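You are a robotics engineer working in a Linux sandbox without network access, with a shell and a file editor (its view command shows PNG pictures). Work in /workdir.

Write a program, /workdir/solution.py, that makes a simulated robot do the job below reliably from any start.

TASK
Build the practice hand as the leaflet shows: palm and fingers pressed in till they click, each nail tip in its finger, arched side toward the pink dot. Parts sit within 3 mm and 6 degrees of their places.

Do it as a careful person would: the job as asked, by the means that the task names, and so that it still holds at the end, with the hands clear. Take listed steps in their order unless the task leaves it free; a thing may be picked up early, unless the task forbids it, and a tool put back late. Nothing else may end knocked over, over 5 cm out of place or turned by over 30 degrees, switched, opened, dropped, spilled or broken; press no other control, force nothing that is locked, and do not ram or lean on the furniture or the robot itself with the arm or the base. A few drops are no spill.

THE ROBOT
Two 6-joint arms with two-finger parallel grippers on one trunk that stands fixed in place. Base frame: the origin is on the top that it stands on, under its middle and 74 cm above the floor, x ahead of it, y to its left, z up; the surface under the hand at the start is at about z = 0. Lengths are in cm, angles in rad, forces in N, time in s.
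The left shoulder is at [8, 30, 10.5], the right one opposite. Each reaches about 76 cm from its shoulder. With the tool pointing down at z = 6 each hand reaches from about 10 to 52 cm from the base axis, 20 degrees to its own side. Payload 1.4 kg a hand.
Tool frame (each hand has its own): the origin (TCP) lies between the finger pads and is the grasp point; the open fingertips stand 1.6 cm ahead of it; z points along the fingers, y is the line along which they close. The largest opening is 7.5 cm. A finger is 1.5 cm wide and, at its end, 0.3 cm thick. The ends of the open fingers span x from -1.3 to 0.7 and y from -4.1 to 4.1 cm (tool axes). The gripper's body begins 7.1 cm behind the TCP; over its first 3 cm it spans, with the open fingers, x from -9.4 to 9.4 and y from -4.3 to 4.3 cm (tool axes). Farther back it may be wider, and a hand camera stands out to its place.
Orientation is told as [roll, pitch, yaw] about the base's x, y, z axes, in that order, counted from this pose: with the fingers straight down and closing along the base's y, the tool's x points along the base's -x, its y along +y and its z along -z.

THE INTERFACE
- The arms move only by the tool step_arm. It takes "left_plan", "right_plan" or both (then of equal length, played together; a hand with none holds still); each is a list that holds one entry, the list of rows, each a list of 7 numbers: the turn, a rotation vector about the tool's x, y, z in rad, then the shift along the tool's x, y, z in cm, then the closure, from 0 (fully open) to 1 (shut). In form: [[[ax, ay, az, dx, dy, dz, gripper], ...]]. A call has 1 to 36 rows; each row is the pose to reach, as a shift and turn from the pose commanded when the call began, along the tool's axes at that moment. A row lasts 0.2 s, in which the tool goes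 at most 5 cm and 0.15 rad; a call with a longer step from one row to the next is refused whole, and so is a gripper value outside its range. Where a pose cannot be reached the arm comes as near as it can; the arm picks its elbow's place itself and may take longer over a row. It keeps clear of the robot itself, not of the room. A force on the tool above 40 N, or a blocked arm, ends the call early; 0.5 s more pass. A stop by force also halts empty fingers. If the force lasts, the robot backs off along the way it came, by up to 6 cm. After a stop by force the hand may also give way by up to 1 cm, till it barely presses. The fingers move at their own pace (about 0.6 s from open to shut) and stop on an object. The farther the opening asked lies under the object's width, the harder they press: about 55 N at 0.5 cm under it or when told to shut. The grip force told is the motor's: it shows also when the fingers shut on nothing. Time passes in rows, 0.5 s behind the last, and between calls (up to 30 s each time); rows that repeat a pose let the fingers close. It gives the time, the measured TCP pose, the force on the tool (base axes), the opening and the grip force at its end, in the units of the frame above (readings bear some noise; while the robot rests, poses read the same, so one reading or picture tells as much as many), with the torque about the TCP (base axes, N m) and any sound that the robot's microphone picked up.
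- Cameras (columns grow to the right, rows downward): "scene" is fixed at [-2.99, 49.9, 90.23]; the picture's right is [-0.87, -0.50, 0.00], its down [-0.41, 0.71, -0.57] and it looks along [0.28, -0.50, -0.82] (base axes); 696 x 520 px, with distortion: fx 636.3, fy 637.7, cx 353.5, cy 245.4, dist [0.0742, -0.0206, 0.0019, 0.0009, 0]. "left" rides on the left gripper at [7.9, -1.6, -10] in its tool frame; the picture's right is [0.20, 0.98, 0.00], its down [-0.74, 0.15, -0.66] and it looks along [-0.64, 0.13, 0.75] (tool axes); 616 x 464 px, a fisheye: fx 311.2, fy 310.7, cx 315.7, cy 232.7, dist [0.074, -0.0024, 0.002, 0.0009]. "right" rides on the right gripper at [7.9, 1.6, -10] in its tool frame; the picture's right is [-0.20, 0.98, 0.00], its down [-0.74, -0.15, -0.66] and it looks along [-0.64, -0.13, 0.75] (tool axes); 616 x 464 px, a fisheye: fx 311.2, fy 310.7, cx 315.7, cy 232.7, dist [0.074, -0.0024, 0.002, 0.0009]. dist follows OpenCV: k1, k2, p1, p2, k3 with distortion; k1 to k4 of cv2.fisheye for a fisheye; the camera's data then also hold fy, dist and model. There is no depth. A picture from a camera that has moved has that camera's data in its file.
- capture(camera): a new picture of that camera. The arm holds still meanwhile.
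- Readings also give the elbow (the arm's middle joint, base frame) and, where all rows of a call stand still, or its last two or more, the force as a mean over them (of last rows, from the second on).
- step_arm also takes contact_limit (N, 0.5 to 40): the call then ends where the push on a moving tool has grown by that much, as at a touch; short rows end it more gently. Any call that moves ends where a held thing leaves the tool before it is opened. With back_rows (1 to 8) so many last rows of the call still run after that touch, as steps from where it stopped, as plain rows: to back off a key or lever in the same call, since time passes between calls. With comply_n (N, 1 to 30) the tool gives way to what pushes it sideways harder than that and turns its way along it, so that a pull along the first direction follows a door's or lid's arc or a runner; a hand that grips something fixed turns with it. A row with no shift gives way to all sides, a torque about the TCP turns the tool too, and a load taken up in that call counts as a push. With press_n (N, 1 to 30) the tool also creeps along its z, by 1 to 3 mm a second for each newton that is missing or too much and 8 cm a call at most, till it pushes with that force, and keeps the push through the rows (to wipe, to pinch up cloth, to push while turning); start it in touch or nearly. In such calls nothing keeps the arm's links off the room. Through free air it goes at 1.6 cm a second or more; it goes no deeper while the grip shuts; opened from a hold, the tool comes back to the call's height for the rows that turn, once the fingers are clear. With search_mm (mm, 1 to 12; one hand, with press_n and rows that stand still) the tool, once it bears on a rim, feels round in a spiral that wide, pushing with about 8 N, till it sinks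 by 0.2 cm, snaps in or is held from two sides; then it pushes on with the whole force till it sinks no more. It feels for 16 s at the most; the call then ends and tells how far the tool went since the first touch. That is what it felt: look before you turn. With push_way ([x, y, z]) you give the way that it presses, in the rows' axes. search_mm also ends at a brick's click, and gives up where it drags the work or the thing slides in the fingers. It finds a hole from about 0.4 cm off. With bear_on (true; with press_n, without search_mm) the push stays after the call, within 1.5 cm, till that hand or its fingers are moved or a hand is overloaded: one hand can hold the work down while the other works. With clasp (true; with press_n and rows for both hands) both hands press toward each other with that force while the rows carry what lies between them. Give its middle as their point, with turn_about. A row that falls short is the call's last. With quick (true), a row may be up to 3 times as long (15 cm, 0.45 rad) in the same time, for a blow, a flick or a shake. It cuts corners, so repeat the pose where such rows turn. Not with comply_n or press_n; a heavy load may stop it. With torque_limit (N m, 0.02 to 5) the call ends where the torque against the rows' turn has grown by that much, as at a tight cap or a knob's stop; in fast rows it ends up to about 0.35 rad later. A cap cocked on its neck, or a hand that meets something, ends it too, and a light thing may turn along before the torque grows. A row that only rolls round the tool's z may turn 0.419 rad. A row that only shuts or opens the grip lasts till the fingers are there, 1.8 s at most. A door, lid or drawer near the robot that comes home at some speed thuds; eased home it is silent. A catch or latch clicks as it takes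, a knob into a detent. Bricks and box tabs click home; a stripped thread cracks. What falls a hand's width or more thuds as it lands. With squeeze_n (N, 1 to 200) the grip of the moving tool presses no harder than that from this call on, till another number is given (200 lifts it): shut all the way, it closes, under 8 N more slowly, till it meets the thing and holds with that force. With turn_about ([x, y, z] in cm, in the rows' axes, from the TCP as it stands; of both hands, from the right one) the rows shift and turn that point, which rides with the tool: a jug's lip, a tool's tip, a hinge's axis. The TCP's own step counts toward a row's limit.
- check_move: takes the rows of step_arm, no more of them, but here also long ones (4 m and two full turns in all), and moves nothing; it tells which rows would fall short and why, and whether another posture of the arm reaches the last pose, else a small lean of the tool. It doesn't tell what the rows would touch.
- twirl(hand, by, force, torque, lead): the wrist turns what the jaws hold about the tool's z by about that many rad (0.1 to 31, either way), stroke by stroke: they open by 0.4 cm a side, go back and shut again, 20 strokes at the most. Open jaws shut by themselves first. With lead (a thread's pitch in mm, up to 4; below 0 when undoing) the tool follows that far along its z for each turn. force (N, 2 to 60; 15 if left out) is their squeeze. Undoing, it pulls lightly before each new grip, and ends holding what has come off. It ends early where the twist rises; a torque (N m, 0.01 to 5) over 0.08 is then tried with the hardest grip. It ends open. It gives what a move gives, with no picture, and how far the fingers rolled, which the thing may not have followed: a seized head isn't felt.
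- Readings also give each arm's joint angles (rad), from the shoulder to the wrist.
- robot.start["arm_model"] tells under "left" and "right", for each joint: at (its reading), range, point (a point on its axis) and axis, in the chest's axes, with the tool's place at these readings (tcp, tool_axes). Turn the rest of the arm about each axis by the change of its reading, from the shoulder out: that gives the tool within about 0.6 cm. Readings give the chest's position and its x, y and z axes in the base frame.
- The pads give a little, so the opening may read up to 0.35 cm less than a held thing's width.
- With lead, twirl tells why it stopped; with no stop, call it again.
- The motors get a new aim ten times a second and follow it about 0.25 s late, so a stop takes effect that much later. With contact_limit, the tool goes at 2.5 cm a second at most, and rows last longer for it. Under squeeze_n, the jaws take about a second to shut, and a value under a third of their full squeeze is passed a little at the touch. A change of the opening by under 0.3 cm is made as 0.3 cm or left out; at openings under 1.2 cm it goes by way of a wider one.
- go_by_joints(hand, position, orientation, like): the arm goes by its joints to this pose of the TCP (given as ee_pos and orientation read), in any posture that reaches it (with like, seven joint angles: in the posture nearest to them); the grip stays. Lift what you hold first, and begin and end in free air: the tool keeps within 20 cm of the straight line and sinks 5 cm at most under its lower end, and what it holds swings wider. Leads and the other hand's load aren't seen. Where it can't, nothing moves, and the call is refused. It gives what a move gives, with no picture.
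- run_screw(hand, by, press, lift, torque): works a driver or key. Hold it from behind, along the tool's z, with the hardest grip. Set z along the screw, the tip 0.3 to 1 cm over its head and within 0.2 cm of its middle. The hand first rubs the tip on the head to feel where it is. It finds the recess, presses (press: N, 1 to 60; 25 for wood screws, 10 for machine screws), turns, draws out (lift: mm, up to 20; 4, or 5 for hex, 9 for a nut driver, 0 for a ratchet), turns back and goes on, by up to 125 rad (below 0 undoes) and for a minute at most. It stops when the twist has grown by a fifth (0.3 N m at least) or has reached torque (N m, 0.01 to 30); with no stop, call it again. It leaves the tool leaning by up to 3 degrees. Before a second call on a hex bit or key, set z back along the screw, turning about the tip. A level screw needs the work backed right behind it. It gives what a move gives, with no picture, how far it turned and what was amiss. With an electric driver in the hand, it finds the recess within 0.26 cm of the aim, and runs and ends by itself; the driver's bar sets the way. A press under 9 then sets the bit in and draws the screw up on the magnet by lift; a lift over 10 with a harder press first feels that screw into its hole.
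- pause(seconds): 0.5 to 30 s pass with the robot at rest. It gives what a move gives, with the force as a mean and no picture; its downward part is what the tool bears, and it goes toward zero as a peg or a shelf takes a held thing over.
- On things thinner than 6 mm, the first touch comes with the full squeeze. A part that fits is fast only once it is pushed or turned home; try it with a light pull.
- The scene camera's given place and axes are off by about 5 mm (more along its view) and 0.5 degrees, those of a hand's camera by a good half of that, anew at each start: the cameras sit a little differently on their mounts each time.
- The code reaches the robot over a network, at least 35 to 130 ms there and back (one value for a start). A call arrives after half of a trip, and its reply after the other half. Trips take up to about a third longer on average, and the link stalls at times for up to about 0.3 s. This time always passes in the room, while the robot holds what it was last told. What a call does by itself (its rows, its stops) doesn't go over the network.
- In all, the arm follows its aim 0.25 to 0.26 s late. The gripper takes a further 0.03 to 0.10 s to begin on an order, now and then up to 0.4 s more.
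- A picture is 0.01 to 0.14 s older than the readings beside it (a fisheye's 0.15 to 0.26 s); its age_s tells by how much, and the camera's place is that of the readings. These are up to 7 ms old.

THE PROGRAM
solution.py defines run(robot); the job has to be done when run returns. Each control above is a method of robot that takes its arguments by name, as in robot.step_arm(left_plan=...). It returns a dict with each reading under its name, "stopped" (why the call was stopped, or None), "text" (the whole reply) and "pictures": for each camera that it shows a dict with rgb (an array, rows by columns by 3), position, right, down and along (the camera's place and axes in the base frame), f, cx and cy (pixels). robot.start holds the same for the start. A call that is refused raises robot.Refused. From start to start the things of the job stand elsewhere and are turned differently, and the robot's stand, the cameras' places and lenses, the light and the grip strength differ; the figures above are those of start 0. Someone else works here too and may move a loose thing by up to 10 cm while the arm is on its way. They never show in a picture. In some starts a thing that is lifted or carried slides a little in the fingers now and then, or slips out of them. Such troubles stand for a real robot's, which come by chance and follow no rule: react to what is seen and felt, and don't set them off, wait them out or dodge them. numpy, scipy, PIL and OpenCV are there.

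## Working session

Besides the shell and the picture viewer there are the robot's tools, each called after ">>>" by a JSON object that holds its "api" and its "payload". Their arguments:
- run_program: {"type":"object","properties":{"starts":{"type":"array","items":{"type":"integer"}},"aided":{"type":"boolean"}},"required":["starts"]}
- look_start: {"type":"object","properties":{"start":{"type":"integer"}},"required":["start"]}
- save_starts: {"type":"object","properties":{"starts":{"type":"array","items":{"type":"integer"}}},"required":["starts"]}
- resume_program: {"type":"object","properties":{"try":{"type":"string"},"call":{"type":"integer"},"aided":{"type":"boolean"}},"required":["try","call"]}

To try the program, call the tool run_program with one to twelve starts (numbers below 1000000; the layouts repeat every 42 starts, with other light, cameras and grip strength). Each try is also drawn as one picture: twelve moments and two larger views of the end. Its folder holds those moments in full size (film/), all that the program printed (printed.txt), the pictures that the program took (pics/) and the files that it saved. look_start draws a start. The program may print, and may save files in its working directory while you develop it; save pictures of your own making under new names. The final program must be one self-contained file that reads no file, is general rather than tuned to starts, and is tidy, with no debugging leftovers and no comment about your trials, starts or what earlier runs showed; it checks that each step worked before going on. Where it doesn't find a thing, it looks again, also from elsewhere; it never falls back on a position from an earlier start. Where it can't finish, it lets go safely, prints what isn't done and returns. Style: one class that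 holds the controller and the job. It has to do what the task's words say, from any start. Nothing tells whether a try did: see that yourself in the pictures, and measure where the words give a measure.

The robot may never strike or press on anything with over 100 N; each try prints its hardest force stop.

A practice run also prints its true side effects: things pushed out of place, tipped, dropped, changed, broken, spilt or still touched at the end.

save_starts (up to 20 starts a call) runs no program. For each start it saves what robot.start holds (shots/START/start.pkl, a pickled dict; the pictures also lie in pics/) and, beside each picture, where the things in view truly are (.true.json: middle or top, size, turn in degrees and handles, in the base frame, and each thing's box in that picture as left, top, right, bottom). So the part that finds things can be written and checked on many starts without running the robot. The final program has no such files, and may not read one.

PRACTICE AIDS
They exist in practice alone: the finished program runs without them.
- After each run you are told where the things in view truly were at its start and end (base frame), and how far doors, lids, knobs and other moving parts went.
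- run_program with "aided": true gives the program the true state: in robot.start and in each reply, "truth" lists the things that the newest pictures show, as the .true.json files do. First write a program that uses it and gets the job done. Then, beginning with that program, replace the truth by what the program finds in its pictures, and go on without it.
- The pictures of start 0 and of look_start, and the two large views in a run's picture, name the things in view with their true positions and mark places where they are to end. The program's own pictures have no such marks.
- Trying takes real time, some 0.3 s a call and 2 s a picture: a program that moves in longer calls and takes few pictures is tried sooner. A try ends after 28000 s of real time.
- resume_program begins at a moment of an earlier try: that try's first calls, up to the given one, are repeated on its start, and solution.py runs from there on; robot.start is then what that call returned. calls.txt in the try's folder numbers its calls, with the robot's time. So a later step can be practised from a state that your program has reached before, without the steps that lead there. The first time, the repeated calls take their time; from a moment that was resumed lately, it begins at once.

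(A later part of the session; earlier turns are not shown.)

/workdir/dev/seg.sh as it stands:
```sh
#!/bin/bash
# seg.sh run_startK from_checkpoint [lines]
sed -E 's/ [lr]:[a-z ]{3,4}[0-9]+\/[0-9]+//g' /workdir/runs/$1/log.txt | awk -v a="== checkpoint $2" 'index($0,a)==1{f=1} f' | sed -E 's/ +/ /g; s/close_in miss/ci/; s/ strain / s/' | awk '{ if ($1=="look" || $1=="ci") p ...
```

>>> {"api": "run_program", "payload": {"starts": [168,171,180,182], "aided": true}}

```text
start 168: the program ran to its end; ended at 3204 s after 1347 calls; force stops 1, the hardest at 209 N; side effects: none; picture: runs/042_start168/film.png
truly, at the start (base frame, cm): wrist cuff middle [35.6, 35.4, 0.5], turned -117.0 degrees; wrist piece middle [53.6, 34.1, 1.5], turned 43.0 degrees; yellow nail tip middle [18.4, -3.9, 2.2], turned -92.0 degrees; purple nail tip middle [17.8, -17.5, 2.2], turned -92.0 degrees; teal nail tip middle [18.2, -7.3, 2.2], turned -92.0 degrees; blue nail tip middle [17.9, -14.1, 2.2], turned -92.0 degrees; red nail tip middle [18.1, -10.7, 2.2], turned -92.0 degrees; palm middle [21.9, 19.9, 1.7], turned -116.0 degrees; long finger middle [38.9, -19.7, 5.3], turned -103.0 degrees; medium finger middle [41.7, -7.5, 4.8], turned -103.0 degrees; medium finger middle [39.9, -15.7, 4.8], turned -103.0 degrees; short finger middle [21.5, 8.3, 0.9], turned -76.0 degrees; thumb middle [34.0, -32.4, 0.9], turned -21.0 degrees; finger rack middle [40.8, -11.6, 0.9], turned -103.0 degrees; hand stand middle [36.0, 10.0, 3.8], turned -90.0 degrees; practice hand leaflet middle [61.5, -7.4, 13.3], turned -88.0 degrees
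truly, at the end (base frame, cm): wrist cuff middle [35.6, 35.4, 0.5], turned -117.0 degrees; wrist piece middle [53.6, 34.1, 1.5], turned 43.0 degrees; yellow nail tip middle [11.3, 4.4, 0.2], turned 38.0 degrees; purple nail tip middle [41.5, -7.5, 8.4], turned -102.0 degrees; teal nail tip middle [9.5, 4.7, 0.2], turned 21.0 degrees; blue nail tip middle [18.5, -9.1, 0.2], turned -50.0 degrees; red nail tip middle [14.6, -7.3, 2.4], turned -91.0 degrees; palm middle [21.9, 19.9, 1.7], turned -116.0 degrees; long finger middle [39.0, -19.8, 5.3], turned -103.0 degrees; medium finger middle [41.8, -7.5, 4.8], turned -102.0 degrees; medium finger middle [39.9, -15.7, 4.8], turned -103.0 degrees; short finger middle [21.5, 8.3, 0.9], turned -76.0 degrees; thumb middle [34.0, -32.4, 0.9], turned -21.0 degrees
teal nail: the jaws don't get to the teal nail
teal nail: the jaws don't get to the teal nail
teal nail: the jaws don't get to the teal nail
teal nail: the jaws don't get to the teal nail
teal nail: the jaws don't get to the teal nail
teal nail: the jaws don't get to the teal nail
teal nail: the teal nail isn't where it was
teal nail: the jaws don't get to the teal nail
teal nail: the jaws don't get to the teal nail
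teal nail: the jaws don't get to the teal nail
teal nail: the jaws don't get to the teal nail
teal nail: the teal nail wasn't found
the teal nail couldn't be put in its place
RES teal nail False [9.5, 4.7, 0.2] 124.0 90 t 3203.6

start 171: the program ran to its end; ended at 2233 s after 948 calls; force stops 0; side effects: none; picture: runs/042_start171/film.png
truly, at the start (base frame, cm): wrist cuff middle [22.5, 25.0, 0.5], turned 179.0 degrees; wrist piece middle [48.0, 8.5, 1.5], turned 176.0 degrees; yellow nail tip middle [30.5, -16.0, 2.2], turned -113.0 degrees; purple nail tip middle [25.3, -28.5, 2.2], turned -113.0 degrees; teal nail tip middle [29.2, -19.1, 2.2], turned -113.0 degrees; blue nail tip middle [26.6, -25.4, 2.2], turned -113.0 degrees; red nail tip middle [27.9, -22.2, 2.2], turned -113.0 degrees; palm middle [45.3, 30.4, 1.7], turned 107.0 degrees; long finger middle [43.1, -28.0, 5.3], turned -79.0 degrees; medium finger middle [40.7, -15.6, 4.8], turned -79.0 degrees; medium finger middle [42.3, -23.9, 4.8], turned -79.0 degrees; short finger middle [46.9, 4.0, 0.9], turned 70.0 degrees; thumb middle [34.7, 24.3, 0.9], turned -87.0 degrees; finger rack middle [41.5, -19.7, 0.9], turned -79.0 degrees; tip rack middle [27.9, -22.2, 0.7], turned -113.0 degrees; practice hand leaflet middle [60.5, -27.1, 13.3], turned -96.0 degrees
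truly, at the end (base frame, cm): wrist cuff middle [22.5, 25.0, 0.5], turned 179.0 degrees; wrist piece middle [48.0, 8.5, 1.5], turned 176.0 degrees; yellow nail tip middle [22.5, -3.4, 0.2], turned -141.0 degrees; purple nail tip middle [16.4, -28.3, 0.2], turned 55.0 degrees; teal nail tip middle [34.4, 32.9, 0.2], turned -9.0 degrees; blue nail tip middle [27.3, -25.0, 2.1], turned -115.0 degrees; red nail tip middle [28.5, -21.9, 2.2], turned -114.0 degrees; palm middle [45.3, 30.4, 1.7], turned 107.0 degrees; long finger middle [43.1, -27.9, 5.3], turned -79.0 degrees; medium finger middle [40.7, -15.6, 4.8], turned -79.0 degrees; medium finger middle [42.3, -23.8, 4.8], turned -79.0 degrees; short finger middle [46.9, 4.0, 0.9], turned 70.0 degrees; thumb middle [34.7, 24.4, 1.0], turned -87.0 degrees; tip rack middle [28.6, -21.9, 0.7], turned -115.0 degrees; finger rack middle [41.5, -19.7, 0.9], turned -79.0 degrees; practice hand leaflet middle [60.5, -27.1, 13.3], turned -96.0 degrees
yellow nail: DROPPED
yellow nail: the yellow nail doesn't show in the jaws
yellow nail: the yellow nail slipped out of the left hand
yellow nail: the yellow nail slipped out of the left hand
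yellow nail: the yellow nail is arched the other way
the yellow nail couldn't be put in its place
RES yellow nail False [22.0, -3.7, 0.2] -66.0 90 t 1130.7
teal nail: DROPPED
teal nail: the teal nail wasn't found
teal nail: the teal nail slipped out of the right hand
teal nail: the jaws don't get to the teal nail
teal nail: the teal nail slipped out of the right hand
the teal nail couldn't be put in its place
RES teal nail False [34.4, 32.9, 0.2] 70.0 90 t 2232.8

start 180: the program ran to its end; ended at 2586 s after 1094 calls; force stops 1, the hardest at 40 N; side effects: none; picture: runs/042_start180/film.png
truly, at the start (base frame, cm): wrist cuff middle [49.0, 11.0, 0.5], turned 153.0 degrees; wrist piece middle [36.5, 18.9, 1.5], turned 90.0 degrees; purple nail tip middle [22.5, -16.5, 2.2], turned -55.0 degrees; palm middle [21.2, 27.7, 1.7], turned -179.0 degrees; long finger middle [44.5, -24.0, 5.3], turned -86.0 degrees; medium finger middle [43.5, -11.4, 4.8], turned -86.0 degrees; medium finger middle [44.2, -19.8, 4.8], turned -86.0 degrees; short finger middle [33.5, -14.6, 0.9], turned -134.0 degrees; thumb middle [23.8, 7.4, 0.9], turned 175.0 degrees; finger rack middle [43.9, -15.6, 0.9], turned -86.0 degrees; practice hand leaflet middle [61.3, -28.6, 13.3], turned -94.0 degrees; hand stand middle [36.0, 5.0, 3.8], turned -90.0 degrees; tip rack middle [18.6, -10.9, 0.7], turned -55.0 degrees
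truly, at the end (base frame, cm): wrist cuff middle [49.0, 11.0, 0.5], turned 153.0 degrees; wrist piece middle [36.5, 18.9, 1.5], turned 90.0 degrees; yellow nail tip middle [35.0, -25.3, 0.2], turned -18.0 degrees; purple nail tip middle [43.3, -11.5, 8.4], turned -86.0 degrees; teal nail tip middle [20.3, -12.1, 1.5], turned -164.0 degrees; blue nail tip middle [21.3, -12.2, 2.1], turned -49.0 degrees; red nail tip middle [19.1, -9.7, 2.1], turned -49.0 degrees; palm middle [21.2, 27.7, 1.7], turned -179.0 degrees; long finger middle [44.5, -24.0, 5.3], turned -86.0 degrees; medium finger middle [43.6, -11.4, 4.8], turned -86.0 degrees; medium finger middle [44.2, -19.8, 4.8], turned -86.0 degrees; short finger middle [33.5, -14.6, 0.9], turned -134.0 degrees; thumb middle [23.8, 7.4, 0.9], turned 175.0 degrees; practice hand leaflet middle [61.3, -28.6, 13.3], turned -94.0 degrees; finger rack middle [43.9, -15.6, 0.9], turned -86.0 degrees
yellow nail: the jaws didn't close on the yellow nail
yellow nail: the jaws didn't close on the yellow nail
yellow nail: the jaws didn't close on the yellow nail
yellow nail: the jaws didn't close on the yellow nail
yellow nail: the jaws didn't close on the yellow nail
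the yellow nail couldn't be put in its place
RES yellow nail False [35.0, -25.3, 0.2] 68.0 90 t 1833.1
teal nail: DROPPED
teal nail: the teal nail wasn't found
teal nail: the teal nail wasn't found
teal nail: the teal nail wasn't found
teal nail: the teal nail wasn't found
the teal nail couldn't be put in its place
RES teal nail False [20.3, -12.1, 1.5] -78.0 90 t 2585.5

start 182: the program ran to its end; ended at 649 s after 255 calls; force stops 0; side effects: none; picture: runs/042_start182/film.png
truly, at the start (base frame, cm): wrist cuff middle [29.8, 20.9, 0.5], turned -2.0 degrees; wrist piece middle [34.8, 29.9, 1.5], turned -130.0 degrees; yellow nail tip middle [11.1, -9.5, 2.2], turned -65.0 degrees; purple nail tip middle [17.0, -21.8, 2.2], turned -65.0 degrees; teal nail tip middle [12.6, -12.6, 2.2], turned -65.0 degrees; blue nail tip middle [15.5, -18.7, 2.2], turned -65.0 degrees; red nail tip middle [14.1, -15.6, 2.2], turned -65.0 degrees; palm middle [42.6, 7.5, 1.7], turned 62.0 degrees; long finger middle [31.3, -22.6, 5.3], turned -128.0 degrees; medium finger middle [39.0, -12.6, 4.8], turned -128.0 degrees; medium finger middle [33.9, -19.3, 4.8], turned -128.0 degrees; short finger middle [29.5, -34.3, 0.9], turned -68.0 degrees; thumb middle [13.1, 18.5, 0.9], turned 170.0 degrees; finger rack middle [36.4, -15.9, 0.9], turned -128.0 degrees; hand stand middle [26.0, 10.0, 3.8], turned -90.0 degrees; practice hand leaflet middle [61.4, -7.7, 13.3], turned -90.0 degrees
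truly, at the end (base frame, cm): wrist cuff middle [29.8, 20.9, 0.5], turned -2.0 degrees; wrist piece middle [34.8, 29.9, 1.5], turned -130.0 degrees; yellow nail tip middle [11.7, -13.5, 1.5], turned 158.0 degrees; purple nail tip middle [10.8, -23.4, 0.2], turned -34.0 degrees; teal nail tip middle [9.7, -13.6, 0.2], turned -3.0 degrees; blue nail tip middle [16.1, -19.1, 2.2], turned -67.0 degrees; red nail tip middle [14.4, -15.9, 2.2], turned -65.0 degrees; palm middle [42.6, 7.5, 1.7], turned 62.0 degrees; long finger middle [31.3, -22.6, 5.3], turned -128.0 degrees; medium finger middle [39.0, -12.6, 4.8], turned -128.0 degrees; medium finger middle [33.9, -19.3, 4.8], turned -128.0 degrees; short finger middle [29.5, -34.3, 0.9], turned -68.0 degrees; thumb middle [13.1, 18.5, 0.9], turned 170.0 degrees; finger rack middle [36.4, -15.9, 0.9], turned -128.0 degrees
yellow nail: no way to take the yellow nail
yellow nail: no way to take the yellow nail
the yellow nail couldn't be put in its place
RES yellow nail False [11.6, -13.5, 1.5] 286.0 90 t 427.4
teal nail: DROPPED
teal nail: the teal nail is arched the other way
teal nail: the teal nail is arched the other way
teal nail: no way to take the teal nail
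teal nail: no way to take the teal nail
teal nail: no way to take the teal nail
teal nail: no way to take the teal nail
teal nail: no way to take the teal nail
the teal nail couldn't be put in its place
RES teal nail False [9.7, -13.6, 0.2] 125.0 90 t 648.9
```

```bash
cd /workdir/dev
grep -n "force" ../runs/042_start168/log.txt ../runs/042_start180/log.txt | cut -c1-260; W=300 ./seg.sh 042_start168 survey 75
```

```text
../runs/042_start168/log.txt:608:      ! 1101 step_arm stopped in row 4 (left hand): the force on the tool passed its limit at 209 N (the readings are from after the stop); the commanded pose is now the measured one {'stopped in row 4 (left hand)': 'the force 
../runs/042_start180/log.txt:207:      ! 393 step_arm stopped in row 1 (right hand): the force on the tool passed its limit at 40 N (the readings are from after the stop); the commanded pose is now the measured one {'stopped in row 1 (right hand)': 'the force 
== checkpoint survey: call 76 t=149
errors stand:0.5,0 leafl:0.6,0 finge:0.9,1 tip r:0.2,0 cuff:0.9,0 wrist:0.5,0 palm:0.3,0 thumb:0.4,15 short:0.4,10
 look 25 tip ra q0.81 try0 s1; look 26 purple q0.72 try0 s0;pick purple nail right 1.0 tool z [-0.342 0. -0.94 ] y [ 0. -1. 0.]
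 look 27 tip ra q0.80 try0 s9; ci 2.2 [ 0.971 -1.08 0.492]; ci 0 [ 0.244 0.048 -0.811]; grasp width 0.23 0.32
 look 28 tip ra q0.81 try0 s1; look 29 tip ra q0.82 tryj0.00 s0; look 30 tip ra q0.76 tryj0.51 s20; jam [139. 123.]
purple nail: DROPPED
 search 31 purpl+2.2/72,2.2/72
 search 32 purpl+1.9/66,1.9/66
 look 33 purple q0.65 try0 s0; arch 0.69 0.63 -> 0.06
pick purple nail right 5.9 tool z [0. 1. 0.] y [1. 0. 0.]
 look 34 purple q0.75 try0 s1; arch 0.76 0.74 -> 0.08
 ci 2.2 [-0.601 0.056 -0.092]; ci 0 [ 1.132 -1.045 -1.624]; ci 0 [ 1.053 0.228 -1.609]; ci 0 [-0.711 0.481 -1.652]; ci 0 [ 0.337 0.063 -1.74 ]; flat [2.58 2.546]
 grasp width 1.94 1.2
purple nail: the jaws didn't close on the purple nail
 search 35 purpl+1.7/62,1.7/62
 look 36 purple q0.63 try0 s0; arch 0.64 0.56 -> 0.08
pick purple nail right 7.4 tool z [0. 1. 0.] y [1. 0. 0.]
 look 37 purple q0.75 try0 s3; arch 0.75 0.75 -> 0.09
 ci 2.2 [ 0.361 -0.488 -0.106]; ci 0 [ 1.236 -0.883 -2.041]; ci 0 [-0.47 0.784 -2.126]; ci 0 [ 0.252 -0.015 -2.02 ]; ci 0 [-0.107 0.475 -2.176]; flat [3.042 2.913]
 grasp width 2.03 1.2
purple nail: the jaws didn't close on the purple nail
 search 38 purpl+2.0/66,2.0/66
 look 39 purple q0.66 try0 s0; arch 0.66 0.62 -> 0.03
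pick purple nail right 8.8 tool z [0. 1. 0.] y [1. 0. 0.]
 look 40 purple q0.73 try0 s1; arch 0.74 0.74 -> 0.04
 ci 2.2 [-0.064 0.004 0.034]; ci 0 [ 0.839 -0.073 -2.03 ]; ci 0 [ 0.636 -0.451 -2.119]; ci 0 [-0.007 0.169 -1.995]; ci 0 [ 0.574 0.123 -2.199]; flat [3.151 3.052]
 grasp width 1.86 1.2
purple nail: the jaws didn't close on the purple nail
 search 41 purpl-1.7/57,1.6/57
 search 42 purpl+2.3/74,2.3/74
 search 43 purpl+2.2/74,2.2/74
 look 44 purple q0.75 try0 s0; arch 0.76 0.72 -> 0.04
shove right 13.1 [ 9.614 -3.447 0. ] ( 13.0 0.1 -71.7|-0.0 -54.1 -0.0)
 look 45 purple q0.66 try0 s8; arch 0.70 0.67 -> 0.07
 ci 2.2 [0.113 0.162 0.695]; ci 0 [ 0.413 0.172 -1.981]; ci 0 [-0.779 -0.152 -2.289]; ci 0 [ 0.519 -0.033 -1.914]; ci 0 [-1.107 0.3 -2.103]; search 46 purpl+2.1/66,2.1/66
 look 47 purple q0.67 try0 s1; arch 0.68 0.59 -> 0.08
pick purple nail right 6.0 tool z [ 0. -1. 0.] y [-1. 0. 0.]
 look 48 purple q0.72 try0 s3; arch 0.73 0.76 -> 0.05
 ci 2.2 [ 0.191 0.057 -0.785]; ci 0 [ 0.548 0.495 -1.587]; ci 0 [ 1.274 0.621 -1.543]; ci 0 [-0.258 -0.502 -1.933]; ci 0 [-0.985 -0.002 -1.772]; flat [2.756 2.749]
 grasp width 0.49 1.2
purple nail: the jaws didn't close on the purple nail
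 search 49 purpl+2.2/68,2.2/68
 look 50 purple q0.68 try0 s1; arch 0.73 0.68 -> 0.05
shove right 9.8 [7.275 7.705 0. ] ( -3.1 -0.3 88.7|-0.7 -59.1 -0.2)
 look 51 purple q0.63 try8 s6; arch 0.71 0.70 -> 0.06
 ci 2.2 [ 0.221 -0.394 -0.464]; ci 0 [ 0.405 -0.715 -2.114]; ci 0 [-0.207 -0.612 -2.137]; ci 0 [-0.134 0.489 -2.141]; ci 0 [ 0.314 0.494 -2.21 ]; search 52 purpl-1.6/55,1.5/51
 search 53 purpl+1.9/66,1.9/66
 search 54 purpl+2.0/59,2.0/59
 look 55 purple q0.61 try8 s1; arch 0.60 0.55 -> 0.05
pick purple nail right 6.8 tool z [0. 1. 0.] y [1. 0. 0.]
 look 56 purple q0.58 try8 s1; arch 0.57 0.55 -> 0.07
 ci 2.2 [ 0.285 0.513 -1.364]; ci 0 [ 0.596 -0.279 -2.416]; ci 0 [ 0.102 -0.083 -2.477]; ci 0 [ 0.132 0.711 -2.418]; ci 0 [-0.531 -0.119 -2.517]; flat [2.909 2.798]
 grasp width 1.89 1.2
purple nail: the jaws didn't close on the purple nail
 search 57 purpl+2.0/56,2.0/57
 look 58 purple q0.59 try8 s0; arch 0.59 0.53 -> 0.05
pick purple nail right 8.3 tool z [0. 1. 0.] y [1. 0. 0.]
 look 59 purple q0.57 try8 s1; arch 0.56 0.55 -> 0.06
 ci 2.2 [-0.515 -0.396 -0.916]; ci 0 [ 1.73 0.892 -2.455]; ci 0 [-0.451 -0.424 -2.44 ]; ci 0 [ 0.149 0.393 -2.254]; ci 0 [ 0.577 -0.622 -2.567]; flat [3.016 2.859]
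 grasp width 2.08 1.2
purple nail: the jaws didn't close on the purple nail
 search 60 purpl+2.1/67,2.1/67
 look 61 purple q0.68 try0 s1; arch 0.70 0.58 -> 0.12
pick purple nail right 11.3 tool z [ 0. -1. 0.] y [1. 0. 0.]
 look 62 purple q0.67 try0 s4; arch 0.68 0.68 -> 0.12
 ci 2.2 [-0.243 0.375 -0.605]; ci 0 [ 0.902 -0.599 -2.289]; ci 0 [ 0.57 0.302 -2.384]; ci 0 [ 0.172 0.156 -2.371]; ci 0 [ 0.027 0.747 -2.278]; flat [3.15 3.036]
 grasp width 1.78 1.2
purple nail: the jaws didn't close on the purple nail
 search 63 purpl+2.0/68,2.0/68
 look 64 purple q0.68 try0 s0; arch 0.69 0.66 -> 0.02
shove right 11.0 [2.652 5.095 0. ] ( 15.4 -0.1 39.2|-0.5 -70.3 -0.0)
 look 65 purple q0.65 try8a s2; arch 0.72 0.73 -> 0.01
 ci 2.2 [ 0.383 -0.334 0.676]; ci 0 [-0.506 -0.588 -3.178]; ci 0 [-0.089 -0.084 -3.037]; ci 0 [-0.063 0.225 -3.088]; ci 0 [-0.675 0.539 -3.212]; search 66 purpl+1.6/58,1.5/55
 look 67 purple q0.56 try8 s0; arch 0.58 0.56 -> 0.02
pick purple nail right 6.9 tool z [0. 1. 0.] y [1. 0. 0.]
```

```bash
cd /workdir; ls; wc -l dev/p*.py; ls runs | tail -20
```

```text
dev
out
pics
runs
shots
solution.py
start0
   242 dev/p10_geometry.py
    86 dev/p20_shapes.py
   152 dev/p22_space.py
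   192 dev/p25_parts.py
   204 dev/p30_vision.py
    70 dev/p35_search.py
   437 dev/p50_control.py
   171 dev/p55_look.py
   215 dev/p57_find.py
   220 dev/p60_plan.py
   369 dev/p70_hands.py
    77 dev/p80_job.py
    13 dev/pk.py
    17 dev/provoke.py
  2465 total
038_start113
038_start97
039_start200
039_start201
040_start139
040_start149
040_start156
040_start157
040_start160
040_start163
040_start164
040_start166
041_start160
041_start164
041_start166
041_start173
042_start168
042_start171
042_start180
042_start182
```

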